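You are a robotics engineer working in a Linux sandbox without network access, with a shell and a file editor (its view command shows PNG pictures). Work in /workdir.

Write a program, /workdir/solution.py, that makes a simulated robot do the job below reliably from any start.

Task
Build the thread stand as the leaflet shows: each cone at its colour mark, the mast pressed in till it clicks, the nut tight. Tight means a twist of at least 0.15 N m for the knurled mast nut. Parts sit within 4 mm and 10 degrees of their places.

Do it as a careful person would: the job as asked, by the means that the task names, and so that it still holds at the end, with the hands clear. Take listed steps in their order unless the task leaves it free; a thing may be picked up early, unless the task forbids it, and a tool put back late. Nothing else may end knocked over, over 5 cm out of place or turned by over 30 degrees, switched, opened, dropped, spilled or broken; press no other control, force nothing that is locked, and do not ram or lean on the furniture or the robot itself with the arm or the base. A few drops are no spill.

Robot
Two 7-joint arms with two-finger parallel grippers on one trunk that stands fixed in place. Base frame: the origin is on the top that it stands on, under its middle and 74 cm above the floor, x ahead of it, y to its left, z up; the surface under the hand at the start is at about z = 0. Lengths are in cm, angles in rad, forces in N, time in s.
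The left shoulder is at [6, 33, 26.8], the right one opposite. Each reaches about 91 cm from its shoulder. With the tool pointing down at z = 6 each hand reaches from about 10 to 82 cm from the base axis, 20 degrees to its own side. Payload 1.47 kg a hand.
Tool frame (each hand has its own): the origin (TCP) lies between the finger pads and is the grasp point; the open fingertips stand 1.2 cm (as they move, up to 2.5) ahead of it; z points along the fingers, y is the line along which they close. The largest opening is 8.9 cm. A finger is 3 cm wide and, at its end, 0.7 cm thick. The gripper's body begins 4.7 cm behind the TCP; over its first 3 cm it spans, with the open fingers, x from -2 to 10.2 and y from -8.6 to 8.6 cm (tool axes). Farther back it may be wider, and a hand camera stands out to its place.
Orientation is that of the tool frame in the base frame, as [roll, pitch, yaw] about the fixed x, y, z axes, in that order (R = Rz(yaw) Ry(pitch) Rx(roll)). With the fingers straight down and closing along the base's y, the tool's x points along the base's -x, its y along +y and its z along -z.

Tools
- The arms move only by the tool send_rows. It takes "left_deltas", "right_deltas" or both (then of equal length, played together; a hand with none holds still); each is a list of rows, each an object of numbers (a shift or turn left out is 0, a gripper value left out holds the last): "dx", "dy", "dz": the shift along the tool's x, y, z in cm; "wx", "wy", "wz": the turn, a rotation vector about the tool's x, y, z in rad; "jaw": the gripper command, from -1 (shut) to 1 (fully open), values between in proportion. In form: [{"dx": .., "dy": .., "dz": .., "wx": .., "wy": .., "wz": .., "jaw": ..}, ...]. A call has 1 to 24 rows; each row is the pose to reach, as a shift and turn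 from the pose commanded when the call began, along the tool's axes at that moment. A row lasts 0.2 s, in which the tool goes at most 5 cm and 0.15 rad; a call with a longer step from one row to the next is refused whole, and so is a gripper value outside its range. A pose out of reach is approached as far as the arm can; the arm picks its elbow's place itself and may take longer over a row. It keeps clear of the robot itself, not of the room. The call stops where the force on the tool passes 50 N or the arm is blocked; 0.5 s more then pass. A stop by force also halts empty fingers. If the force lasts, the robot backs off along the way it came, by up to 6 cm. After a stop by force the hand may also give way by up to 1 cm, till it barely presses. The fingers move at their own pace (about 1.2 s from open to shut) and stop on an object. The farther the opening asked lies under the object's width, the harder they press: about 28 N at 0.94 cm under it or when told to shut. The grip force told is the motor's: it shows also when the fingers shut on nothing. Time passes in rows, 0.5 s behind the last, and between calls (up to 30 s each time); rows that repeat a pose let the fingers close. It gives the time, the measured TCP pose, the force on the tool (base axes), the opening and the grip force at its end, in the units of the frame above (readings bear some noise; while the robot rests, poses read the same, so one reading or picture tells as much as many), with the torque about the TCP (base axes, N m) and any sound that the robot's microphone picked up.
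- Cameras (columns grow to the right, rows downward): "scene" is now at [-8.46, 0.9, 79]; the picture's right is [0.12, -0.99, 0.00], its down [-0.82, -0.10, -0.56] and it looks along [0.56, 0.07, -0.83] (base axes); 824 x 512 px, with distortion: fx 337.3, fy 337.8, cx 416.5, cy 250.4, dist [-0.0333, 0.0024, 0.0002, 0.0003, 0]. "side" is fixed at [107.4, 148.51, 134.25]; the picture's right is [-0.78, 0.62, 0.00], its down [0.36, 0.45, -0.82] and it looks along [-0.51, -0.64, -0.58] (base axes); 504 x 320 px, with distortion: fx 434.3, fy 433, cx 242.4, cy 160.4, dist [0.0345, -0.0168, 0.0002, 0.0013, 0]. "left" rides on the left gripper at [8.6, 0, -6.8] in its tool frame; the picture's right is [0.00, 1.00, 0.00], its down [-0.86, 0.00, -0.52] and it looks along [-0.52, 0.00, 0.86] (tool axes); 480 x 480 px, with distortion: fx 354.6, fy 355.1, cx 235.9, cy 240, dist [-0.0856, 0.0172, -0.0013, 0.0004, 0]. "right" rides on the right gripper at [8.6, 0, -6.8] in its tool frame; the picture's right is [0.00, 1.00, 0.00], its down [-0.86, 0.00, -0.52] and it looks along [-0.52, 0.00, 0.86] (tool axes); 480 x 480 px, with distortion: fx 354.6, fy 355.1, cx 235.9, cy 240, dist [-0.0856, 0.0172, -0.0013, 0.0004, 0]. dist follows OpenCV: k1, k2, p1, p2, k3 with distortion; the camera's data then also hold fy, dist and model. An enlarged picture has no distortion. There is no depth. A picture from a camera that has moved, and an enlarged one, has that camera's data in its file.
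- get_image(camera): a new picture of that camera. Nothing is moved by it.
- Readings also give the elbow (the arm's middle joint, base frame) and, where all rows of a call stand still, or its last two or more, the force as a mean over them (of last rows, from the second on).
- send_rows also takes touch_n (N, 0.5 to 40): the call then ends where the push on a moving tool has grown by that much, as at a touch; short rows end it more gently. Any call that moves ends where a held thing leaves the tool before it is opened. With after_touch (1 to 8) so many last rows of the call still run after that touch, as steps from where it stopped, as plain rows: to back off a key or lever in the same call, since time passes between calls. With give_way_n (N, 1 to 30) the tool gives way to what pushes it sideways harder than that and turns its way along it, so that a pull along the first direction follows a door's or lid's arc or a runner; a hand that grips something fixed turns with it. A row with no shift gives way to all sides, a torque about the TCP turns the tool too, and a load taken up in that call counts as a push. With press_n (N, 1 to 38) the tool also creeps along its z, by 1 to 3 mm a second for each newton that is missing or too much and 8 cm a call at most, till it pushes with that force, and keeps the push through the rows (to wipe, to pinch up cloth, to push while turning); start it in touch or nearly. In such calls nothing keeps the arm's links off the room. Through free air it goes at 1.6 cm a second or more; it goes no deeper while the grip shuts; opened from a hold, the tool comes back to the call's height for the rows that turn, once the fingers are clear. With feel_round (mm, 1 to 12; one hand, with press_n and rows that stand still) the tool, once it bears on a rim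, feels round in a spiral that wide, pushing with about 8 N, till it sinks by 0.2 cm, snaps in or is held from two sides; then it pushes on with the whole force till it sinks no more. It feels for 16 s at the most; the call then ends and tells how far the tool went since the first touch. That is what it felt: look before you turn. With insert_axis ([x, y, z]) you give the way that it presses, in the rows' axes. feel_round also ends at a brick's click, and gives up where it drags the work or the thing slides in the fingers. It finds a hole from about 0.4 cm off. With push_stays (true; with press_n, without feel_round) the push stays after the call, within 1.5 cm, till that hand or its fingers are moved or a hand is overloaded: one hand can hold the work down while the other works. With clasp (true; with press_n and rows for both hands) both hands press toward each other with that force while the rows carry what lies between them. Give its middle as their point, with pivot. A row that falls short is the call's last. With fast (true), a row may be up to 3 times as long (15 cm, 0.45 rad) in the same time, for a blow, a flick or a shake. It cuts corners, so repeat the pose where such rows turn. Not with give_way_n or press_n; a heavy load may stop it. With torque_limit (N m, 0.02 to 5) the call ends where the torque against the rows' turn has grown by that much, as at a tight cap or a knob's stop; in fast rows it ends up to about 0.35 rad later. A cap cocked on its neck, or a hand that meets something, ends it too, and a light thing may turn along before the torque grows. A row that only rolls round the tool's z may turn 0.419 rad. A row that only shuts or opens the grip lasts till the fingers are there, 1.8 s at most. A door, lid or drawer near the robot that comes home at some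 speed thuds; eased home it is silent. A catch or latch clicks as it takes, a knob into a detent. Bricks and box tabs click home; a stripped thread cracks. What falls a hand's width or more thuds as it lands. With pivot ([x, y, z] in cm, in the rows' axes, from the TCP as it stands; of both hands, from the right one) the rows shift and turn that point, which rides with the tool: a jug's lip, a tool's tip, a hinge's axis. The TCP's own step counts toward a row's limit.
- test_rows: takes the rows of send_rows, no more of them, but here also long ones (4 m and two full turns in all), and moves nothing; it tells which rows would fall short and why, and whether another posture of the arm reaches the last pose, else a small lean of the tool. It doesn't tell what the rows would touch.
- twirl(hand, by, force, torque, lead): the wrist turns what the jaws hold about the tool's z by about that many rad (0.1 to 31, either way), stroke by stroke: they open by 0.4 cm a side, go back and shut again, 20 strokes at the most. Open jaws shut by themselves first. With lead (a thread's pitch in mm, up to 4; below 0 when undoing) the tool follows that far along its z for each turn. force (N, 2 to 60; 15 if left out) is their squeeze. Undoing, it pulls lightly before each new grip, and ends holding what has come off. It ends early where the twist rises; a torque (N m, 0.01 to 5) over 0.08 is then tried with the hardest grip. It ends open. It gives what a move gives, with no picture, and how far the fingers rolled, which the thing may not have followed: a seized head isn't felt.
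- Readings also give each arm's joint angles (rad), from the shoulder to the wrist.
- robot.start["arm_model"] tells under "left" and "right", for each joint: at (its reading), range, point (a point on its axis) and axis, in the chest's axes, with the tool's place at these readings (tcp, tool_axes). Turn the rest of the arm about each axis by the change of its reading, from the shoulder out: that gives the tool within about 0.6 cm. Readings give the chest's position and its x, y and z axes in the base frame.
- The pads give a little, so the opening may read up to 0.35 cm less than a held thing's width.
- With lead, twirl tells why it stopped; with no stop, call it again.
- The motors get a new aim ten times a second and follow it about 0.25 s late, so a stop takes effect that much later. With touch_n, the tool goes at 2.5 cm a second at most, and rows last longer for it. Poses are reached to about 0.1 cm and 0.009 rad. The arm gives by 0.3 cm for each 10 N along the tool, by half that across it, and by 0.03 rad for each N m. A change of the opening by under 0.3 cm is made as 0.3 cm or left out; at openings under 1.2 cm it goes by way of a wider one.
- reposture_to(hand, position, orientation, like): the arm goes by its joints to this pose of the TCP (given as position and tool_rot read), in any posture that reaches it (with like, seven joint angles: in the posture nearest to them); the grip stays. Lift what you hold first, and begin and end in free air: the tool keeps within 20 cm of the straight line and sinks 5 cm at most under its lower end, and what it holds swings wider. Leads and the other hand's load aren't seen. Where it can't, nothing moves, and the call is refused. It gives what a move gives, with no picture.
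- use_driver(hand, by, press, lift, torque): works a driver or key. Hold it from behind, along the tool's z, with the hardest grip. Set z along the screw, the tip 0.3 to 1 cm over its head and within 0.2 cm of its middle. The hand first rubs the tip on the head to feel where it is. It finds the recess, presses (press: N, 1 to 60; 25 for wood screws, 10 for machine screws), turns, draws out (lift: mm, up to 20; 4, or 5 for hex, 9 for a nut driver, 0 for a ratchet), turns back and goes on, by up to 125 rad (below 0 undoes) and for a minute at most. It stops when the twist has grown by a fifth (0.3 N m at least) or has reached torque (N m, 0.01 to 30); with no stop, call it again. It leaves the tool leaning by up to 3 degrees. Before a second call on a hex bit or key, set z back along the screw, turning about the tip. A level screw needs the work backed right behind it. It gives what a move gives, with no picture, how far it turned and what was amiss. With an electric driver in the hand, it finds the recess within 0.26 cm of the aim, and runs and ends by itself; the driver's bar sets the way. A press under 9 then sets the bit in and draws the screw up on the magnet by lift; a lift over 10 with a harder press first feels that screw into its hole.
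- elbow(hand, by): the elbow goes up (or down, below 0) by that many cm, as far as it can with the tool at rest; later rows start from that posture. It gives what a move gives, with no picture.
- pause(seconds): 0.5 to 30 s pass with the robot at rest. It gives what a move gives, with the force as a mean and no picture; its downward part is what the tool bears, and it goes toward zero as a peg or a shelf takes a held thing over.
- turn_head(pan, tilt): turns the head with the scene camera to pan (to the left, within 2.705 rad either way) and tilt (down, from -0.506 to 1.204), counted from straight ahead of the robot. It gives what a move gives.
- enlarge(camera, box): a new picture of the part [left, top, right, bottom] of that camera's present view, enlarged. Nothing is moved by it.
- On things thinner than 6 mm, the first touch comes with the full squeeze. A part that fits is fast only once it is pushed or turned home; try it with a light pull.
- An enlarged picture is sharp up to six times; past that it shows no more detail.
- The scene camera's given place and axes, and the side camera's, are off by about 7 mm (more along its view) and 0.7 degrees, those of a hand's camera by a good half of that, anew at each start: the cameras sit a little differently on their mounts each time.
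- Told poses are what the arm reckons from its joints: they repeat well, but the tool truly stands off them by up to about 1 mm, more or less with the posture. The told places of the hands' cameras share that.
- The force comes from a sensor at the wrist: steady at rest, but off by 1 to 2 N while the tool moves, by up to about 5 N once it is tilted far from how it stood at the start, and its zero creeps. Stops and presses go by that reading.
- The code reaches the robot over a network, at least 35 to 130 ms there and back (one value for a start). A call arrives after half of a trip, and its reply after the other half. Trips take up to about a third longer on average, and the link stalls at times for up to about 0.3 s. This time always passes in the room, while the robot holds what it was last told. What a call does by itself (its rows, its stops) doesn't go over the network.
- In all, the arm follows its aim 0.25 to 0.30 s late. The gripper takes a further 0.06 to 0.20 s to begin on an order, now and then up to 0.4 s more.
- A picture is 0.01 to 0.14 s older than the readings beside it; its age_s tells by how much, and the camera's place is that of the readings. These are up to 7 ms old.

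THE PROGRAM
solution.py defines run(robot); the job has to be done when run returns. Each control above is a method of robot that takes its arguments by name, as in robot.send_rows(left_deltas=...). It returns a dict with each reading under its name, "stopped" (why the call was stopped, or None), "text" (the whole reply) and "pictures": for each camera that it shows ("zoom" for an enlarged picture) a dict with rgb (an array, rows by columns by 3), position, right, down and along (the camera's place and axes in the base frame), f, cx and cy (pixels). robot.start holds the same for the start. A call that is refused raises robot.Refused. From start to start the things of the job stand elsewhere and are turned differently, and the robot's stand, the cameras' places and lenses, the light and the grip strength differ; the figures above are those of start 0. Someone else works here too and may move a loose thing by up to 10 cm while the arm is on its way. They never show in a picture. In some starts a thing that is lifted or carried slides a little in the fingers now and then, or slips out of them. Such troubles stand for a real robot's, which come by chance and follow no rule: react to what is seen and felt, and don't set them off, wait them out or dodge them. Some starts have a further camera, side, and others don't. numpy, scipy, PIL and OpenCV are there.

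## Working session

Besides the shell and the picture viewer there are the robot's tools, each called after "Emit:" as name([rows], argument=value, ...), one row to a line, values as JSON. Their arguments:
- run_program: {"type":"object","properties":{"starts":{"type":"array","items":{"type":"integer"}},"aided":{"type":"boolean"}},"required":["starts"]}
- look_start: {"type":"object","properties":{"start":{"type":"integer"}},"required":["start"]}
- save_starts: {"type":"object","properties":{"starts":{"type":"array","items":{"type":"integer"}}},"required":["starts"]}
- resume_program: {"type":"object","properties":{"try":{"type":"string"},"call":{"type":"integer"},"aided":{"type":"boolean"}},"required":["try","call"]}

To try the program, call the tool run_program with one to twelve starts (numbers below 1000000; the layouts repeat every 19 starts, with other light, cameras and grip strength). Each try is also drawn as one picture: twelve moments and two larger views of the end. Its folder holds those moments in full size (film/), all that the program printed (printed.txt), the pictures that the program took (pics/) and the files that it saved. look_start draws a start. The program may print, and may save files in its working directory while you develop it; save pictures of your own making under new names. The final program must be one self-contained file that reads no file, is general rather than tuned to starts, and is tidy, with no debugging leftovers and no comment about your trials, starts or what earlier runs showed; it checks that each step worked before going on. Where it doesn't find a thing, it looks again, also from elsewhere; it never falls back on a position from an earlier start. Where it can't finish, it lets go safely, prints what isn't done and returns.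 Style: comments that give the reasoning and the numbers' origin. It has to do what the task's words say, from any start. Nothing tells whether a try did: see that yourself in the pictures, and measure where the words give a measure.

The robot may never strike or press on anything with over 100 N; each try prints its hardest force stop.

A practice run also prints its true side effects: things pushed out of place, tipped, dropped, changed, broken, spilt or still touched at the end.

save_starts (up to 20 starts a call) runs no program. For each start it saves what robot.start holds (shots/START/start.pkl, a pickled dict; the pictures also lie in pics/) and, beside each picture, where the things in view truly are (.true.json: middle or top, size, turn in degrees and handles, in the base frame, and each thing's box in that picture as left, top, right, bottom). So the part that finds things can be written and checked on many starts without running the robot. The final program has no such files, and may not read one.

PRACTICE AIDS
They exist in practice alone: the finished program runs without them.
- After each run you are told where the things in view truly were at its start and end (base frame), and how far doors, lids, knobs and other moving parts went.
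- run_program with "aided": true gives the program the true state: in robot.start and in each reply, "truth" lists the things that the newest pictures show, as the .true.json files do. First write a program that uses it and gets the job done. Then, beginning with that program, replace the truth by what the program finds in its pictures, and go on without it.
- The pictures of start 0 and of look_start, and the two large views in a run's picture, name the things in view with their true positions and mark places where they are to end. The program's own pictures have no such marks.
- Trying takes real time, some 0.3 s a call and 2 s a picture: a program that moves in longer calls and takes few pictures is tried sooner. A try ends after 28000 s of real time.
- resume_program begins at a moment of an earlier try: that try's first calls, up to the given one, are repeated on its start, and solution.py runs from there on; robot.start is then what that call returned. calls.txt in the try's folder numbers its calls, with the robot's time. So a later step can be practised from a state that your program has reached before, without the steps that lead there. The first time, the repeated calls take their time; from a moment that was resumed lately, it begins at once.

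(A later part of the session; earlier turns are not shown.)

```bash
cd /workdir; cat src/d_arm.py src/e_hand.py
```

```text
# ---------------------------------------------------------------------------
# The arm and the gripper as the planner sees them.
# ---------------------------------------------------------------------------

# The links of robot.start["arm_model"] with all joints at zero, where the axes
# are z, y, z, y, z, y, z: shoulder to elbow, elbow to wrist, wrist to TCP.
UPPER_ARM = np.array([5.25, 0.0, 29.3])
FOREARM = np.array([-7.75, 0.0, 34.25])
HAND = np.array([-7.6, 0.0, 24.68])
STRETCHED = np.arctan2(UPPER_ARM[0], UPPER_ARM[2]) - np.arctan2(FOREARM[0], FOREARM[2])
FULL_OPENING = 8.88
DOWN = np.diag([-1.0, 1.0, -1.0])

# Balls (x, y, z, radius) that cover the right arm's links in the scene camera's
# pictures, by the number of joints that turn them, from the shoulder, elbow or
# wrist. The left arm is its mirror image.
LINK_BALLS = {
    2: [(0, 0, 0, 5.5), (0, 7.5, 0, 5), (0, 8, 6, 4.5), (0, 7.5, 12, 5), (0, 0, 12, 5), (0, 0, 18, 4.5)],
    3: [(1, 0, 23, 5), (5.25, 0, 29.3, 5.5)],
    4: [(0, -7, 0, 5), (-7.75, -6, 1, 5), (-7.75, 0, 3, 5), (-7.75, 0, 9, 4.7), (-7.75, 0, 15, 4.7)],
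    5: [(0, 0, -14, 4.5), (0, -3, -10, 4), (0, -6.5, -6, 3.7), (0, -6.5, 0, 4)],
    6: [(0, 0, 0, 4.5), (-4, 0, 0, 4.5), (-7.6, 0, -0.5, 4.2), (-7.6, 0, 3.5, 4.2),
        (-4, 0, 3, 4), (-7.6, 0, 7.5, 4.2)],
}
# The open gripper with its camera in a few balls, for keeping it off the robot.
ROUGH_GRIPPER = np.array([(0, 0, -16, 4.9), (0, 0, -9.5, 5.6), (0, 5, -5, 3.8), (0, -5, -5, 3.8), (0, 3.3, 0, 3.3),
                          (0, -3.3, 0, 3.3), (9.3, 0, -8.2, 2.3), (6, 0, -10.5, 2)])


def carried(tools, balls):
    """Balls given in the tool frame, at one tool pose or at an array of them."""
    places = balls[:, :3] @ np.swapaxes(tools[..., :3, :3], -1, -2) + tools[..., None, :3, 3]
    return np.concatenate([places, np.broadcast_to(balls[:, 3:], places.shape[:-1] + (1,))], -1)


def specks(thing):
    """A thing's surface as balls of no size."""
    return np.c_[apply(thing.pose, thing.shape.points), np.zeros(len(thing.shape.points))]


def gaps(balls, things, floor=0.0):
    """For each ball, its gap to the table and the things; exact up to 4 cm."""
    gap = balls[..., 2] - balls[..., 3] - floor
    flat = balls.reshape(-1, 4)
    low, high = (flat[:, :3] - flat[:, 3:]).min(0), (flat[:, :3] + flat[:, 3:]).max(0)
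    for thing in things:
        hull = apply(thing.pose, thing.shape.hull)
        lower, upper = hull.min(0) - 4, hull.max(0) + 4
        if (lower < high).all() and (upper > low).all():
            near = ((balls[..., :3] + balls[..., 3:] > lower) & (balls[..., :3] - balls[..., 3:] < upper)).all(-1)
            gap[near] = np.minimum(gap[near], thing.distance(balls[near][:, :3]) - balls[near][:, 3])
    return gap


def gaps_between(a, b):
    """For each of the balls a, its gap to the nearest of the balls b."""
    spans = np.linalg.norm(a[..., :, None, :3] - b[..., None, :, :3], axis=-1)
    return (spans - a[..., :, None, 3] - b[..., None, :, 3]).min(-1)


def finger_reach(opening):
    """How far the fingertips stand ahead of the TCP. Each finger swings on a
    5.5 cm link, which gives the stated 1.2 cm when open and 2.5 cm at most."""
    sideways = 3.55 - (FULL_OPENING - opening) / 2
    return np.sqrt(5.5 ** 2 - sideways ** 2) - 3.0


def gripper_balls(opening):
    """Balls (x, y, z, radius) in the tool frame that fill the gripper, as
    measured in pictures of one hand from the other."""
    half, tip = opening / 2, finger_reach(opening)
    side = [(x, half + 0.35, tip - back, 0.36)
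            for x in np.linspace(-1.25, 1.25, 6) for back in np.linspace(0.35, 3.85, 8)]
    side += [(x, half + 0.9, tip - back, 0.5)
             for x in (-0.35, 0.35) for back in np.linspace(1.3, 3.7, 4)]
    side += [(x, half + 1.1, tip - 4.6, 0.8) for x in (-0.8, 0, 0.8)]
    for share in np.linspace(0.2, 1, 5):
        side.append((0, half + 1.2 + 2.4 * share, tip - 4.4 - 3.2 * share, 0.95))
        side += [(x, (half + 1.1) * (1 - share) + 2 * share, (tip - 4.6) * (1 - share) - 7.5 * share, 0.8)
                 for x in (-0.8, 0.8)]
    side += [(x, y, -5.6, 1.0) for x in (-1.3, 0, 1.3) for y in (0.5, 1.7, 2.9, 4.1)]
    side += [(0, y, z, r) for z, r in ((-7.5, 2.7), (-10, 3.2), (-12.5, 3.6)) for y in (0.9, 5.3 - r)]
    middle = [(0, 0, -16, 4.9), (9.3, 0, -8.2, 2.1), (7.2, 0, -9.7, 1.0), (5.3, 0, -11, 1.0)]
    side = np.array(side)
    return np.vstack([side, side * [1, -1, 1, 1], middle])


class ArmModel:
    """Kinematics of one arm. Joint angles are as the robot reads them."""

    def __init__(self, start, name):
        model = start["arm_model"][name]
        self.shoulder = np.add(model["point"][0], start["chest position"])
        self.limits = np.array(model["range"])
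        # The left arm counts its joints about z the other way round.
        self.signs = np.where(np.arange(7) % 2, 1.0, np.sign(model["axis"][0][2]))

    def strain(self, joints):
        """How ill a posture suits fine work: joints near their ends, the arm
        nearly straight, the wrist straight or folded, the elbow swung out."""
        q = np.atleast_2d(joints)
        spare = np.minimum(q - self.limits[:, 0], self.limits[:, 1] - q)
        cost = 25 * (np.maximum(0.45 - spare, 0) ** 2).sum(1) + 8 * np.maximum(1.05 - q[:, 3], 0) ** 2
        cost += 8 * np.maximum(0.45 - abs(q[:, 5]), 0) ** 2 + 3 * np.maximum(abs(q[:, 5] - 0.7) - 1.5, 0) ** 2
        cost += 0.15 * q[:, 2] ** 2 + 0.05 * q[:, 4] ** 2 + 0.3 * np.maximum(abs(q[:, 0]) - 1.3, 0) ** 2
        return np.where((spare.min(1) > 0.1) & (q[:, 3] > STRETCHED + 0.2), cost, np.inf)

    def links(self, joints):
        """For rows of joint angles: the tool poses and the links' balls."""
        q = np.atleast_2d(joints) * self.signs
        turn, origin, balls = np.eye(3), np.tile(self.shoulder, (len(q), 1)), []
        for i in range(7):
            if i == 3:
                origin = origin + turn @ UPPER_ARM
            elif i == 4:
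                origin = origin + turn @ FOREARM
            elif i == 6:
                origin = origin + turn @ HAND
            turn = turn @ spin(1 if i % 2 else 2, q[:, i])
            for x, y, z, radius in LINK_BALLS.get(i + 1, ()):
                balls.append(np.c_[origin + turn @ np.array([x, y * self.signs[0], z]), np.full(len(q), radius)])
        tools = np.tile(np.eye(4), (len(q), 1, 1))
        tools[:, :3, :3], tools[:, :3, 3] = turn @ spin(2, np.pi), origin
        return tools, np.stack(balls, 1)

    def postures(self, tool):
        """All postures that reach a tool pose, one family for each angle of the
        last joint. That angle fixes the wrist, its distance from the shoulder
        fixes the elbow's bend, and the elbow has to swing round to where the
        fifth axis is square to the sixth."""
        q7 = np.linspace(*self.limits[6], 141)
        R6 = tool[:3, :3] @ spin(2, np.pi - q7)
        wrist = tool[:3, 3] - R6 @ HAND - self.shoulder
        a, b = np.linalg.norm(UPPER_ARM), np.linalg.norm(FOREARM)
        bend = ((wrist ** 2).sum(1) - a * a - b * b) / (2 * a * b)
        q4 = STRETCHED + np.arccos(np.clip(bend, -1, 1))
        span = UPPER_ARM + spin(1, q4) @ FOREARM
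        slope = np.arctan2(span[:, 0], span[:, 2])
        along, sixth = unit(wrist), R6[:, :, 1]
        shared = (along * sixth).sum(1)
        across = sixth - shared[:, None] * along
        swing = -shared / np.tan(q4 - slope) / (np.linalg.norm(across, axis=1) + 1e-9)
        ok = np.tile((abs(bend) < 1) & (abs(swing) < 1), 2)
        swing = np.clip(swing, -1, 1)[:, None]
        across = unit(across)
        aside = np.sqrt(1 - swing ** 2) * np.cross(along, across)
        out = np.vstack([swing * across + aside, swing * across - aside])[ok]
        along, slope, q4, q7, R6 = (np.concatenate([v, v])[ok] for v in (along, slope, q4, q7, R6))
        R3 = np.stack([out, np.cross(along, out), along], -1) @ spin(1, -slope)
        rest = (R3 @ spin(1, q4)).transpose(0, 2, 1) @ R6
        q5, q6 = np.arctan2(-rest[:, 0, 1], rest[:, 1, 1]), np.arctan2(-rest[:, 2, 0], rest[:, 2, 2])
        q6 = np.where(q6 < -np.pi / 2 - 0.5, q6 + TAU, q6)
        found = [np.c_[np.arctan2(s * R3[:, 1, 2], s * R3[:, 0, 2]), s * np.arccos(np.clip(R3[:, 2, 2], -1, 1)),
                       np.arctan2(s * R3[:, 2, 1], -s * R3[:, 2, 0]), q4, q5, q6, q7] for s in (1, -1)]
        q = np.vstack(found) * self.signs
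        return q[((q > self.limits[:, 0]) & (q < self.limits[:, 1])).all(1)]


# ---------------------------------------------------------------------------
# Moving an arm and taking pictures.
# ---------------------------------------------------------------------------

FREE_AIR = 2.0         # gap kept in moves by the joints, whose path is known only roughly
# The robot's own fixed parts: the two shoulders' pillars and the head's pole.
FIXTURES = [Thing("pillar", pose((6, y, 0)), Shape(tubes=[Tube(0, 27, 6.5, 6.5, 0)])) for y in (33, -33)] \
    + [Thing("pole", pose((-4, 0, 0)), Shape(tubes=[Tube(0, 90, 8, 8, 0)]))]
# No loose part is taller than a pin in its cup. Hands and loads travel above
# that height everywhere, since a thing may have been moved unseen.
CLUTTER = Thing("clutter", pose((50, 0, 0)), Shape(boxes=[Box((44, 140, 10.3), (0, 0, 5.15))]))
CRUISE = 10.3 + FREE_AIR + 0.2


class Trouble(Exception):
    """A step went otherwise than planned; the text tells how."""


class Hand:
    def __init__(self, rig, name):
        self.rig, self.name = rig, name
        self.model = ArmModel(rig.last, name)
        self.mount = np.zeros(6)
        self.camera = inverse(self.tool) @ View(rig.last["pictures"][name], self.mount).told
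        self.held = None                 # what the fingers hold, posed in the tool frame

    @property
    def other(self):
        return next(hand for hand in self.rig.hands if hand is not self)

    def reading(self, what):
        return np.array(self.rig.last[f"{self.name}_{what}"], float)

    @property
    def tool(self):
        return pose(self.reading("position"), Rotation.from_euler("xyz", self.reading("tool_rot")).as_matrix())

    @property
    def joints(self):
        return self.reading("joint angles")

    @property
    def opening(self):
        return float(self.reading("gripper_width"))

    @property
    def load(self):
        """What the fingers hold, posed in the base frame."""
        return self.held.at(self.tool @ self.held.pose)

    def rough_balls(self):
        return np.vstack([self.model.links(self.joints)[1][0], carried(self.tool, ROUGH_GRIPPER)])

    def end_balls(self):
        balls = gripper_balls(self.opening)
        if self.held is None:
            return balls
        points = apply(self.held.pose, self.held.shape.points)
        return np.vstack([balls, np.c_[points, np.full(len(points), 0.1)]])

    def clearance(self, joints, end_balls=None, other_arm=True):
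        """For rows of joint angles, the gaps of the links' balls to the room
        and to the robot itself and, for a travel, those of gripper and load."""
        tools, links = self.model.links(joints)
        things = self.rig.obstacles()
        if end_balls is not None:
            things += [CLUTTER] + ([self.other.load] if self.other.held else [])
        body = np.concatenate([links, carried(tools, ROUGH_GRIPPER)], 1)
        # The balls run from the shoulder (0 to 5) over the forearm (to 14) and
        # the wrist (from 17) to the gripper (the last eight).
        found = [gaps(links, things), gaps(body[:, 6:], FIXTURES, -np.inf),
                 gaps_between(body[:, 17:], body[:, :6]), gaps_between(body[:, -7:], body[:, 6:15])]
        if other_arm:
            found.append(gaps_between(body, self.other.rough_balls()) - 2)
        if end_balls is not None:
            ends = carried(tools, end_balls)
            found += [gaps(ends, things + FIXTURES), gaps_between(ends[:, ::3], body[:, :13])]
        return np.concatenate(found, 1)

    def limit_shoulder(self):
        """The shoulder's housing bulges toward the leaflet and may not get past
        its corner, so the first joint's range is made to end there."""
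        swing = np.zeros((80, 7))
        swing[:, 0] = np.linspace(self.joints[0], self.model.limits[0, 0], 80)
        blocked = gaps(self.model.links(swing)[1][:, :3], self.rig.obstacles()).min(1) < FREE_AIR
        if blocked.any():
            self.model.limits[0, 0] = swing[blocked.argmax(), 0] - 0.1

    def posture(self, tools):
        """The easiest way to hold the tool at these poses one after the other
        without a change of posture: its cost, and the joints for each pose."""
        families = []
        for tool in tools:
            found = self.model.postures(tool)
            found = found[self.model.strain(found) < 8]
            if not len(found):
                return np.inf, None
            families.append(found)
        chains, cost = [families[0]], self.model.strain(families[0])
        for family in families[1:]:
            apart = np.linalg.norm(chains[0][:, None] - family, axis=2)
            chains.append(family[apart.argmin(1)])
            cost = np.maximum(cost, self.model.strain(chains[-1])) + 4 * np.maximum(apart.min(1) - 0.6, 0) ** 2
        cost = cost + 0.05 * np.linalg.norm(chains[-1] - self.joints, axis=1)
        order = np.argsort(cost)
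        for some in (order[:1], order[1::4]):
            if len(some):
                picked = np.stack([chain[some] for chain in chains], 1)
                gap = self.clearance(picked.reshape(-1, 7), other_arm=False).reshape(len(some), -1).min(1)
                total = np.where(gap > FREE_AIR + 0.2, cost[some] + 0.3 * np.maximum(4 - gap, 0) ** 2, np.inf)
                if total.min() <= cost[some].min() + 0.1:
                    break
        return total.min(), picked[total.argmin()]

    def route(self, goal):
        """Postures that lead to the goal through free air. Where the straight
        way in the joints is blocked, the shortest chain over raised and
        scattered postures is sought, testing only the links that it needs."""
        start, ends = self.joints, self.end_balls()
        # What is close at either end may stay nearly as close on the way.
        need = np.minimum(FREE_AIR, self.clearance([start, goal], ends).min(0) - 0.2)

        def passable(a, b):
            steps = int(abs(b - a).sum() / 0.03) + 3
            return (self.clearance(np.linspace(a, b, steps), ends) >= need).all()

        if passable(start, goal):
            return [goal]
        nodes = [start, goal]
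        for q in (start, goal, (start + goal) / 2):
            for rise in (5, 11, 20):
                found = self.model.postures(shifted(self.model.links(q)[0][0], rise * UP))
                if len(found):
                    nodes.append(found[np.linalg.norm(found - q, axis=1).argmin()])
        dice = np.random.default_rng(0)
        for spread in (0.3, 0.6, 1.0):
            scattered = start + dice.random((150, 1)) * (goal - start) + dice.normal(0, spread, (150, 7))
            scattered = scattered[self.model.strain(scattered) < 8]
            nodes += list(scattered[self.clearance(scattered, ends).min(1) > FREE_AIR][:25])
            lengths = np.linalg.norm(np.array(nodes)[:, None] - nodes, axis=2) + 0.2
            tested = set()
            for _ in range(150):
                before = dijkstra(lengths, indices=0, return_predecessors=True)[1]
                if before[1] < 0:
                    break
                chain = [1]
                while chain[0] != 0:
                    chain.insert(0, before[chain[0]])
                for a, b in zip(chain, chain[1:]):
                    if (a, b) not in tested and not passable(nodes[a], nodes[b]):
                        lengths[a, b] = lengths[b, a] = 0
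                        break
                    tested.add((a, b))
                else:
                    return [nodes[i] for i in chain[1:]]
        raise Trouble(f"the {self.name} arm has no free way")

    def travel(self, goal):
        """Go through free air to a posture. The robot keeps the tool within
        20 cm of the straight line and 5 cm under its lower end, so each leg is
        cut till it stays well inside that and is followed as it was planned."""
        legs = self.route(goal)
        while legs:
            places = self.model.links(np.linspace(self.joints, legs[0], 15))[0][:, :3, 3]
            stray = np.linalg.norm(places - np.linspace(places[0], places[-1], 15), axis=1).max()
            if stray > 12 or places[:, 2].min() < places[[0, -1], 2].min() - 3:
                legs.insert(0, (self.joints + legs[0]) / 2)
                continue
            q = legs.pop(0)
            tool = self.model.links(q)[0][0]
            try:
                reply = self.rig.call("reposture_to", hand=self.name, position=tool[:3, 3].tolist(), like=q.tolist(),
                                      orientation=Rotation.from_matrix(tool[:3, :3]).as_euler("xyz").tolist())
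            except self.rig.robot.Refused as refusal:
                raise Trouble(f"the {self.name} arm's move was refused: {refusal}") from None
            if reply["stopped"]:
                raise Trouble(f"the {self.name} arm was stopped on its way: {reply['stopped']}")

    def send(self, steps, opening=None, **options):
        """One call of send_rows; steps are shifts and turns in the tool frame."""
        rows = [dict(zip(("dx", "dy", "dz", "wx", "wy", "wz"), map(float, step))) for step in steps]
        if opening is not None:
            rows[0]["jaw"] = float(np.clip(2 * opening / FULL_OPENING - 1, -1, 1))
        return self.rig.call("send_rows", **{f"{self.name}_deltas": rows}, **options)

    def move(self, goal, pace=2.5, **options):
        """Go straight to a tool pose, by pace cm a row. Gives why the move was
        stopped, or None."""
        while True:
            way = untwist(inverse(self.tool) @ goal)
            count = int(max(np.linalg.norm(way[:3]) / pace, np.linalg.norm(way[3:]) / 0.1)) + 1
            stopped = self.send([way * (i + 1) / count for i in range(min(count, 24))], **options)["stopped"]
            if stopped or count <= 24:
                return stopped

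    def set_opening(self, opening):
        self.send([np.zeros(6)], opening)

    def look(self, points=None):
        """A picture of this hand's camera, enlarged round the points if given."""
        return self.rig.look(self.name, self.mount, points)

    def view_from(self, target, distance, earlier=()):
        """Bring the camera to where it sees the target from that distance: an
        easy posture, with a line of sight and a roll unlike the earlier views'."""
        options = []
        for heading, lean in itertools.product(np.arange(12) * TAU / 12, (0.0, 0.3, 0.55, 0.85)):
            turn = spin(2, heading) @ spin(1, -lean) @ DOWN @ spin(2, np.pi / 2)
            tool = pose(target - distance * turn[:, 2], turn) @ inverse(self.camera)
            if gaps(carried(tool, self.end_balls()), self.rig.obstacles()).min() < FREE_AIR + 0.5:
                continue
            cost, chain = self.posture([tool])
            for view in earlier:
                cost += 3 * np.exp(-(angle_between(turn[:, 2], view.eye[:3, 2]) / 0.45) ** 2)
                cost += 2 * np.exp(-(angle_between(turn[:, 0], view.eye[:3, 0]) / 0.9) ** 2)
            if np.isfinite(cost) and self.clearance(chain).min() > FREE_AIR:
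                options.append((cost + 2 * (lean - 0.4) ** 2, chain[0]))
        for _, joints in sorted(options, key=lambda option: option[0])[:4]:
            try:
                return self.travel(joints)
            except Trouble as trouble:
                print(trouble)
        raise Trouble(f"the {self.name} camera can't be brought to look there")

    def park(self):
        """Out to its own side, clear of the other arm and the scene camera's view."""
        place = np.array([26, 60 * np.sign(self.model.shoulder[1]), 36])
        if np.linalg.norm(self.tool[:3, 3] - place) > 1:
            plans = [self.posture([pose(place, spin(2, a) @ DOWN)]) for a in np.arange(8) * TAU / 8]
            self.travel(min(plans, key=lambda plan: plan[0])[1][0])


class Rig:
    """The robot, its newest readings, and the things known to be around it."""

    def __init__(self, robot):
        self.robot, self.last = robot, robot.start
        self.hands = [Hand(self, name) for name in ("left", "right")]
        self.scene_mount = np.zeros(6)
        self.things = []
        self.at_rest = True

    def obstacles(self):
        return list(self.things)

    def replace(self, old, new):
        self.things[self.things.index(old)] = new
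        return new

    @contextmanager
    def supposing(self, old, new):
        """For planning: the things as they would be with one of them moved."""
        self.replace(old, new)
        try:
            yield
        finally:
            self.replace(new, old)

    def call(self, name, **arguments):
        reply = getattr(self.robot, name)(**arguments)
        if "time_s" in reply:
            self.last, self.at_rest = reply, name == "pause"
        return reply

    def view(self, camera, picture, mount):
        """A picture with whatever of the robot may hide things in it."""
        balls = []
        for hand in self.hands:
            if hand.name == camera:
                fingers = gripper_balls(hand.opening)
                balls.append(carried(hand.tool, fingers[fingers[:, 2] > -5] + [0, 0, 0, 0.12]))
            else:
                balls.append(hand.rough_balls())
        return View(picture, mount, [t for t in self.things if t.kind == "leaflet"], np.vstack(balls))

    def look(self, camera, mount, points=None):
        if not self.at_rest:
            # The arm still creeps by half a millimetre just after a move.
            self.call("pause", seconds=0.6)
        if points is not None:
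            whole = self.unenlarged(camera, mount)
            pixels, size = whole.project(points), np.array(whole.rgb.shape[1::-1])
            low, high = np.clip(pixels.min(0), 0, size), np.clip(pixels.max(0), 0, size)
            # Enlarging shows more detail up to six times, and keeps the picture's shape.
            half = size * max(((high - low) / size).max(), 1 / 6) / 2
            if half[0] < 0.45 * size[0]:
                middle = np.clip((low + high) / 2, half, size - half)
                box = np.r_[middle - half, middle + half].round().astype(int).tolist()
                return self.view(camera, self.call("enlarge", camera=camera, box=box)["pictures"]["zoom"], mount)
        return self.view(camera, self.call("get_image", camera=camera)["pictures"][camera], mount)

    def unenlarged(self, camera, mount):
        """The camera as it stands now, for aiming an enlargement."""
        view = View(self.robot.start["pictures"][camera], mount)
        for hand in self.hands:
            if hand.name == camera:
                view.told = hand.tool @ hand.camera
        return view
```

```bash
cd /workdir; cat src/f_find.py src/g_plan.py
```

```text
# ---------------------------------------------------------------------------
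# Finding things without knowing where they are.
# ---------------------------------------------------------------------------

BEARERS = ("board", "base", "rest")       # what a loose part may lie on
DBG=False
SURE = 0.5             # edge support of a right fit is 0.5 to 0.9, of a wrong one under 0.42


def lies(kind):
    """The turns in which a thing of this kind can come to rest."""
    def headings(count, whole=TAU):
        return spin(2, np.arange(count) * whole / count)

    upright, over, on_side = np.eye(3)[None], spin(0, [np.pi]), spin(0, np.pi / 2)
    if kind == "base":
        return headings(90)
    if kind == "mast":
        return np.concatenate([headings(72) @ on_side, headings(72) @ spin(1, np.pi / 2)])
    if kind == "guide":
        return np.concatenate([headings(48, np.pi), headings(48, np.pi) @ over, headings(96) @ on_side])
    if kind == "saucer":         # it may hang over a board's edge
        return np.concatenate([upright, over, headings(8) @ spin(0, 0.33), headings(8) @ spin(0, 2.8)])
    if kind == "pin":
        return np.concatenate([upright, headings(24, np.pi) @ on_side])
    if kind == "nut":
        return np.concatenate([upright, over, headings(16) @ on_side, headings(8) @ spin(0, 0.8)])
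    return np.concatenate([upright, over, headings(20) @ spin(0, 1.65), headings(20) @ spin(0, 1.42)])


def ground_height(places, known, inset=0.0):
    """The height of the table, or of what lies flat on it, at these places."""
    height = np.zeros(places.shape[:-1])
    for thing in known:
        if thing.kind in BEARERS:
            own, (size, centre) = undo(thing.pose, places), thing.shape.boxes[0]
            inside = (abs(own[..., :2]) < np.divide(size[:2], 2) - inset).all(-1)
            height = np.maximum(height, inside * (thing.pose[2, 3] + centre[2] + size[2] / 2))
    return height


def settled(thing, known):
    """The thing laid exactly on what bears it: pictures tell a height to 2 mm
    only, and a lean to 3 degrees."""
    middle, turn = thing.middle, thing.pose[:3, :3]
    level = UP * np.sign(thing.axis[2])
    if angle_between(thing.axis, level) < 0.05:
        turn = least_turn(thing.axis, level) @ turn
    place = pose(middle - turn @ thing.shape.middle, turn)
    points = apply(place, np.vstack([thing.shape.points, thing.shape.hull, thing.shape.fixed_edges[:, :3]]))
    gap = (points[:, 2] - ground_height(points, known, 0.15)).min()
    return thing.at(shifted(place, -gap * UP)) if abs(gap) < 0.45 else thing


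def near(thing, things, gap=14.0):
    """The others that may hide part of a thing or touch it."""
    return [other for other in things if other is not thing and other.kind != "leaflet"
            and np.linalg.norm(other.middle - thing.middle) < gap + other.shape.radius + thing.shape.radius / 2]


def hiders(thing, things):
    return [other for other in near(thing, things) if other.kind not in ("board", "rest")]


def colouring(thing, views, others=()):
    """The share of a thing that has its colour in the pictures."""
    core = apply(thing.pose, thing.shape.core)
    values = [sample(view.likeness(thing.shape.colour), view.project(core[seen]))
              for view in views for seen in [view.shows(core, others)] if seen.any()]
    return float(np.concatenate(values).mean()) if values else 0.0


def evidence(thing, views, others):
    """For choosing between two fits at one place. It counts the edges that are
    borne out, since a saucer taken for upside down explains fewer, but as well."""
    return sum((support(thing, [view], others)[0] - 0.4) * len(view.edges(thing, others)) for view in views)


def search(kind, views, known, count=1, around=None):
    """Up to count things of a kind that are not known yet, anywhere or within
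    a circle (x, y, radius). Colour tells where to try, each lie of the shape is
    laid down there, and the edges decide."""
    shape, turns, known = SHAPES[kind], lies(kind), list(known)
    step = max(0.35, shape.radius / 16)
    seeds = table_grid(step)
    if around is not None:
        seeds = seeds[np.linalg.norm(seeds[:, :2] - around[:2], axis=1) < around[2]]
    seeds[:, 2] = ground_height(seeds, known) + 1.0
    solid = [thing for thing in known if thing.kind not in BEARERS]
    inside, hits, masks = [], [], []
    for view in views:
        mask, scale = view.likeness(shape.colour), view.scale(view.ground(view.centre, 0)[0])
        inside.append(view.inside(view.project(seeds)))
        hits.append(inside[-1] & (sample(maximum_filter(mask, int(1.6 * scale) + 1), view.project(seeds)) > 0.6))
        # A patch much wider than the thing is something else.
        width = int(scale * (6 + 2 * np.median(np.ptp(shape.hull, axis=0))))
        masks.append(mask * (1 - 0.7 * cv2.blur(mask, (width, width))))

    # Places where many of the pictures have the colour nearby.
    seeds = seeds[np.sum(hits, 0) >= np.maximum(0.4 * np.sum(inside, 0), 1)]
    if len(seeds):
        seeds = seeds[gaps(np.c_[seeds, np.zeros(len(seeds))], known, -np.inf) > 0.2]
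    shown = np.array([view.shows(seeds, solid) for view in views])
    seeds, shown = seeds[shown.any(0)], shown[:, shown.any(0)]
    if not len(seeds):
        return []

    middles, colour = np.tile(seeds, (len(turns), 1, 1)), np.zeros((len(turns), len(seeds)))
    for i, turn in enumerate(turns):
        feet = (shape.points - shape.middle) @ turn.T
        feet = feet[feet[:, 2] < feet[:, 2].min() + 1.5]
        feet = feet[np.argsort(feet[:, 2])[::len(feet) // 40 + 1]]
        middles[i, :, 2] = (ground_height(seeds[:, None] + 0.8 * feet, known) - feet[:, 2]).max(1)
        core = middles[i, :, None] + (shape.core - shape.middle) @ turn.T
        for view, mask, seen in zip(views, masks, shown):
            if seen.any():
                colour[i, seen] += sample(mask, view.project(core[seen])).mean(1)
    colour /= shown.sum(0)
    # Tried last are places that only one picture shows, and those on the base,
    # which has some parts' colours.
    on_base = abs(seeds[:, 2] - 1 - BASE_TOP) < 0.2
    priority, need = (1 - 0.5 / shown.sum(0)) * (1 - 0.5 * on_base), SURE + 0.2 + 0.15 * on_base

    found = []
    for _ in range(count + 14):
        best = ((colour.max(0) > 0.2) * colour.max(0) * priority).argmax()
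        if len(found) == count or colour[:, best].max() <= 0.2:
            break
        close = np.linalg.norm(seeds[:, :2] - seeds[best, :2], axis=1) < 1.3 + 0.2 * shape.radius
        here = [view for view in views if view.inside(view.project(seeds[close])).any()]
        guesses = []
        for i in np.argsort(-colour[:, close].max(1))[:45]:
            some = np.flatnonzero(close)[np.argsort(-colour[i, close])[:25]]
            guess = Thing(kind, pose(middles[i, some[0]] - turns[i] @ shape.middle, turns[i]))
            shifts, score = middles[i, some] - guess.middle, 0.5 * colour[i, some]
            for view in here:
                edges = shape.edges(undo(guess.pose, view.eye[:3, 3]))
                edges = edges[::len(edges) // 80 + 1]
                at = view.project(apply(guess.pose, edges[:, :3]) + shifts[:, None])
                spread = 0.4 * step * view.scale(guess.middle)
                score += view.agreement(at, view.outline(guess.pose, edges)[1], spread).mean(1) / len(here)
            guesses.append((score.max(), guess.at(shifted(guess.pose, shifts[score.argmax()]))))
        colour[:, close] = 0
        fits = []
        for _, guess in sorted(guesses, key=lambda pair: -pair[0])[:5]:
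            others = hiders(guess, known)
            sigma = [1, 1, 0, 0, 0, 0.05] if kind == "base" else [0.5, 0.5, 0.3, 0.15, 0.15, 0.15]
            fit = refine(guess, here, sigma, others, step * np.array([1.2, 0.8, 0.5, 0.3]))
            edges, colours = support(fit, here, others)[0], colouring(fit, here, others)
            if DBG: print('      ',kind,fit.middle,fit.axis,'sup %.2f col %.2f sunk %.2f'%(edges,colours,gaps(specks(fit), near(fit, known)).min()),evidence(fit, here, others))
            if edges < 0.22 and not fits:
                break
            # It has to rest on something, and can't share its place with another thing.
            if (edges + 0.3 * colours > need[best] and abs(gaps(specks(fit), near(fit, known)).min()) < 0.6
                    and all(np.linalg.norm(fit.middle - other.middle) > 1 for other in others)):
                fits.append(fit)
        if fits:
            thing = max(fits, key=lambda fit: evidence(fit, here, hiders(fit, known)))
            found.append(thing)
            known.append(thing)
            colour[:, np.linalg.norm(seeds[:, :2] - thing.middle[:2], axis=1) < 0.7 * shape.radius] = 0
    return found


def find_leaflet(view):
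    """The leaflet leans back by 30 degrees before the robot, facing the work."""
    guesses = [slide(Thing("leaflet", pose((27, 0, 0.3), spin(2, np.pi / 2 + yaw) @ spin(0, -0.53))), view, 9)
               for yaw in np.arange(-0.24, 0.25, 0.02)]
    best = refine(max(guesses, key=lambda guess: support(guess, [view])[0]), [view], [1, 1, 0, 0, 0, 0.03],
                  reaches=(0.6, 0.4, 0.3))
    return best if support(best, [view])[0] > 0.4 else None


def find_board(views, side):
    """The board on the left (side 1) or right (-1). Its frame barely shows
    against the table, so it is found by the rim of its felt, in a plan of the
    table drawn from the pictures."""
    cell = 0.2
    places = np.stack(np.meshgrid(np.arange(*TABLE[0], cell), side * np.arange(-8, TABLE[1][1], cell), BOARD_TOP), -1)
    flat, felt, count = places.reshape(-1, 3), 0, 1e-3
    for view in views:
        seen = view.inside(view.project(flat))
        # What stands on the rim is neither felt nor wood, and so counts for nothing.
        felt = felt + seen * sample(view.likeness("felt") - view.likeness("wood"), view.project(flat))
        count = count + seen
    plan = (felt / count).reshape(places.shape[:2]).astype(np.float32)
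    around = np.stack(np.meshgrid(cell * np.arange(-100, 101), side * cell * np.arange(-100, 101), 0), -1)[:, :, 0]
    guesses = []
    for turn in spin(2, np.arange(-0.8, 0.8, 0.025)):
        beyond = (abs(around @ turn)[..., :2] - np.divide(FELT, 2)).max(-1)
        rims = [-beyond * np.exp(-(beyond / width) ** 2) for width in (0.5, 2.5)]
        pattern = sum(rim / abs(rim).sum() for rim in rims) + 0.3 * (beyond < 0) / (beyond < 0).sum()
        score = cv2.filter2D(plan, -1, pattern.astype(np.float32), borderType=cv2.BORDER_CONSTANT)
        guesses.append((score.max(), Thing("board", pose(flat[score.argmax()] * [1, 1, 0], turn))))
    score, board = max(guesses, key=lambda guess: guess[0])
    return refine(board, views, [0.2, 0.2, 0, 0, 0, 0.02], reaches=(0.25, 0.2, 0.15)) if score > 0.8 else None


def furnishings(board, views):
    """The four pin cups or the two rests that stand on a board."""
    sets = [[Thing(kind, board.pose @ pose(turn=spin(2, half)) @ pose(place)) for place in places]
            for kind, places in (("cup", CUP_PLACES), ("rest", REST_PLACES)) for half in (0, np.pi)]
    return max(sets, key=lambda things: np.mean([colouring(t, views) + support(t, views)[0] for t in things]))


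def calibrate(sightings, mount_sigma, thing_sigma=np.zeros(6)):
    """Find the error of a camera's mount from things of known shape. Each
    sighting is a view, a thing, and the pose in which the view seems to show
    it. The things may move together by thing_sigma; that move is given back."""
    mount, sigma = sightings[0][0].mount, np.r_[mount_sigma, thing_sigma] + 1e-6
    frame = pose(sightings[0][1].middle)
    pixels = [view.project(apply(seeming, thing.shape.hull)) for view, thing, seeming in sightings]

    def place(x, k):
        return sightings[k][0].told @ twist(x[:6]), about(frame, x[6:]) @ sightings[k][1].pose

    def misses(x):
        off = [view.project(apply(where, thing.shape.hull), eye) - pixels[k]
               for k, (view, thing, _) in enumerate(sightings) for eye, where in [place(x, k)]]
        return np.r_[np.ravel(np.vstack(off)) / 3, x / sigma]

    x = least_squares(misses, np.zeros(12), x_scale=sigma, loss="soft_l1").x
    x = fit_edges([(view, thing, ()) for view, thing, _ in sightings], place, sigma, (0.2, 0.12, 0.08, 0.08), x)
    mount[:] = x[:6]
    return about(frame, x[6:])


def sight(thing, view):
    """The sighting of a thing by a camera that may still be 2 cm off, or None."""
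    seen = refine(slide(thing, view, 3.0), [view], [0.5, 0.5, 0.5, 0.02, 0.02, 0.03], (), (0.5, 0.3, 0.15))
    edges, share = support(seen, [view])
    return (view, thing, seen.pose) if edges > SURE and share > 0.4 else None


# ---------------------------------------------------------------------------
# Choosing grasps. A hand always comes straight down to a grasp or a seat and
# leaves straight up, so a lying part is stood up by a grasp that leans.
# ---------------------------------------------------------------------------

Grasp = namedtuple("Grasp", "cost tool width")            # tool is posed in the part's frame
Stop = namedtuple("Stop", "cost part tool hover joints")       # joints hold the tool at hover
Plan = namedtuple("Plan", "cost hand grasp pick seats")

# For each part: the stretch of its z that the pads may hold, and the heights
# on it that they aim at.
HOLDS = {
    "pin": ((0, 9), (7.3, 4.5)),
    "saucer": ((0, 1.2), (0.75,)),
    "holder": ((0, 3.4), (1.7, 2.5)),
    **{colour: ((0.72, 7.5), (5.2, 3.8)) for colour in CONE_COLOURS},
    "mast": ((0, 16.5), (14.5, 12.5, 8.5)),
    "guide": ((0, 1.0), (0.35,)),
    "nut": ((0.8, 1.9), (1.15, 1.4, 0.95)),
}
# Points of a pad (across it, back from the tip) that may meet such a height.
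# Those near a corner let a leaning finger hold what lies close to the table.
PAD_POINTS = ((0, 1.4), (0, 0.85), (0, 0.55), (0, 0.33), (0.7, 0.6), (-0.7, 0.6), (-1.05, 0.7))
LEAST_PLAY = 0.8       # the open jaws exceed a part's width by this much at least


@lru_cache(maxsize=None)
def grasps(kind):
    """Grasps that close square to the part's z, at every lean about the line
    along which they close."""
    shape, ((low, high), heights), found = SHAPES[kind], HOLDS[kind], []
    levels, across = np.arange(low + 0.025, high, 0.05), np.arange(0, 3, 0.02)
    for facing in spin(2, [0, np.pi / 2] if kind == "mast" else [0]):
        solid = shape.distance(levels[:, None, None] * UP + across[:, None] * facing[:, 1]) <= 0.005
        widths = 2 * (solid * across).max(1)
        for lean, height, (x, back) in itertools.product(np.arange(-11, 13) * np.pi / 12, heights, PAD_POINTS):
            turn = facing @ spin(1, lean) @ DOWN
            # How deep inside the 3 by 4 cm pad each level of the part lies.
            on_pad = (levels - height)[:, None] * turn[2] + [x, 0, -back]
            inside = np.minimum(np.minimum(1.55 - abs(on_pad[:, 0]), -0.1 - on_pad[:, 2]), 4.1 + on_pad[:, 2])
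            width = widths[inside > 0].max()
            tool = pose(height * UP - turn @ [x, 0, finger_reach(width) - back], turn)
            hold = min(0.05 * np.clip(inside, 0, 0.6).sum(), 1.2)
            if gaps(carried(tool, gripper_balls(width + LEAST_PLAY)), [Thing(kind, pose())], -np.inf).min() > 0.25:
                found.append(Grasp(0.5 / (hold + 0.05) + 0.1 * heights.index(height), tool, width))
    return found


def alike(thing):
    """Turns about its z that leave a part looking the same. For a round part
    that lies, one of them puts its y level."""
    if thing.shape.boxes:
        return np.array([pose(turn=spin(2, angle)) for angle in (0, np.pi)])
    level = np.arctan2(thing.pose[2, 1], thing.pose[2, 0]) if abs(thing.axis[2]) < 0.999 else 0.0
    return np.array([pose(turn=spin(2, level + angle)) for angle in np.arange(24) * TAU / 24])


def lean_cost(tools):
    """An upright hand is the most exact and sees best; a level one costs 2."""
    lean = np.arccos(np.clip(-tools[..., 2, 2], -1, 1))
    return np.where(lean < 1.6, 0.8 * lean ** 2, np.inf)


def room(tools, opening, things, floor=-np.inf, rises=(0, 0.7, 1.5, 3, 4.5, 6, 8)):
    """For each tool pose, the gripper's least gap on its way straight up."""
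    balls = carried(tools, gripper_balls(opening))
    return np.min([gaps(balls + [0, 0, rise, 0], things, floor).min(-1) for rise in rises], 0)


def best_stop(hand, part, grasp, limit=np.inf):
    """Of all alike ways to hold a part with this grasp where it is, the one
    with the most room and the easiest posture; None if it costs over the limit."""
    flat = [thing for thing in hand.rig.things if thing.kind in BEARERS]
    solid = [thing for thing in hand.rig.things if thing.kind not in BEARERS and thing is not part]
    tools, wide = part.pose @ alike(part) @ grasp.tool, grasp.width + LEAST_PLAY
    cost = lean_cost(tools)
    # Heights are known best, so the fingers may come closest to what bears the
    # part. They reach farthest when shut.
    for least, ample, way in ((0.12, 0.25, (grasp.width, flat, 0, [0])), (0.12, 0.25, (wide, flat, 0, [0])),
                              (0.15, 0.9, (wide, solid))):
        tools, cost = tools[cost < limit], cost[cost < limit]
        if not len(tools):
            return None
        gap = room(tools, *way)
        cost = cost + np.where(gap < least, np.inf, np.clip((ample - gap) / (ample - least), 0, 1) ** 2)

    best = None
    for i in np.argsort(cost):
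        if cost[i] >= limit:
            break
        lowest = min((carried(tools[i], gripper_balls(wide)) @ [0, 0, 1, -1]).min(), specks(part)[:, 2].min())
        hover = shifted(tools[i], max(CRUISE - lowest, 5.0) * UP)
        strain, chain = hand.posture([tools[i], between(tools[i], hover, 0.5), hover])
        if cost[i] + 0.4 * strain < limit:
            best = Stop(cost[i] + 0.4 * strain, part, tools[i], hover, chain[-1])
            limit = best.cost - 0.05
    return best


def best_seat(hand, seats, grasp, limit=np.inf):
    """The best stop for letting go at any of the seats (extra cost, part)."""
    best = None
    for extra, seat in seats:
        stop = best_stop(hand, seat, grasp, limit - extra)
        if stop is not None:
            best = stop._replace(cost=stop.cost + extra)
            limit = best.cost
    return best


def plan_carry(hands, part, seats, picks, from_above=False):
    """The cheapest way to take a part and set it at one of the seats without a
    new grasp, or None. picks keeps what was worked out for taking this part."""
    options = []
    for number, grasp in enumerate(grasps(part.kind)):
        leans = [lean_cost(thing.pose @ alike(thing) @ grasp.tool).min() for thing in (part, seats[0][1])]
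        if not (from_above and leans[1] > 0.001):
            options.append((grasp.cost + sum(leans), number, grasp))
    best, limit = None, 8.0
    for bound, number, grasp in sorted(options):
        # Postures always cost something, and a slightly better plan isn't worth the search.
        if bound + 0.4 > limit:
            break
        for hand in hands:
            if (hand, number) not in picks:
                picks[hand, number] = best_stop(hand, part, grasp)
            pick = picks[hand, number]
            seat = pick and best_seat(hand, seats, grasp, limit - grasp.cost - pick.cost)
            if seat:
                limit = grasp.cost + pick.cost + seat.cost
                best = Plan(limit, hand, grasp, pick, seats)
    return best


def free_spots(part, things):
    """Level places with room all round, in easy reach of both arms first."""
    others = [thing for thing in things if thing is not part]
    places = table_grid(1.5)
    places = places[(places[:, 0] > 33) & (places[:, 0] < 63) & (abs(places[:, 1]) < 55)]
    heights = ground_height(places[:, None] + (part.shape.radius + 1.5) * AROUND, others)
    places[:, 2] = heights.max(1)
    places = places[(np.ptp(heights, axis=1) < 0.1) & (places[:, 2] < BOARD_TOP + 0.1)]
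    space = np.min([thing.distance(places + 1.5 * UP) for thing in others if thing.kind != "board"], 0)
    merit = np.minimum(space, 9) - 0.07 * abs(places[:, 1]) - 0.15 * abs(places[:, 0] - 47)
    merit[space < part.shape.radius + 1.5] = -np.inf
    spots = []
    while len(spots) < 4 and np.isfinite(merit).any():
        spots.append(places[merit.argmax()])
        merit[np.linalg.norm(places - spots[-1], axis=1) < 9] = -np.inf
    return spots


def resting_seats(part, spot, standing):
    """The part standing at a spot, or lying there in several headings."""
    taper = next(((t.r0 - t.r1) / (t.z1 - t.z0) for t in part.shape.tubes[:1]), 0.0)
    turns = [np.eye(3)] if standing else spin(2, np.arange(8) * TAU / 8) @ spin(0, np.pi / 2 + taper)
    if part.kind == "guide":
        turns = spin(2, np.arange(4) * np.pi / 4)
    seats = []
    for turn in turns:
        place = pose(spot - turn @ part.shape.middle, turn)
        seats.append((0.0, part.at(shifted(place, (spot[2] - apply(place, part.shape.hull)[:, 2].min()) * UP))))
    return seats


def plan_part(rig, part, seats, from_above=False, detours=2):
    """The next carry that brings a part toward its seat. Where no single grasp
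    will do, the part is first set down at a free spot, standing or on its side.
    One that lies upside down may need both."""
    picks = {}
    plan = plan_carry(rig.hands, part, seats, picks, from_above)
    lies_at_rest = [True] * (part.kind not in ("pin", "mast")) + [False] * (part.kind not in ("saucer", "guide"))
    for further in range(detours):
        for spot, standing in itertools.product(free_spots(part, rig.things), lies_at_rest):
            for rest in resting_seats(part, spot, standing):
                if plan is not None:
                    return plan
                plan = plan_carry(rig.hands, part, [rest], picks)
                with rig.supposing(part, rest[1]):
                    plan = plan and plan_part(rig, rest[1], seats, from_above, further) and plan
    return plan
```

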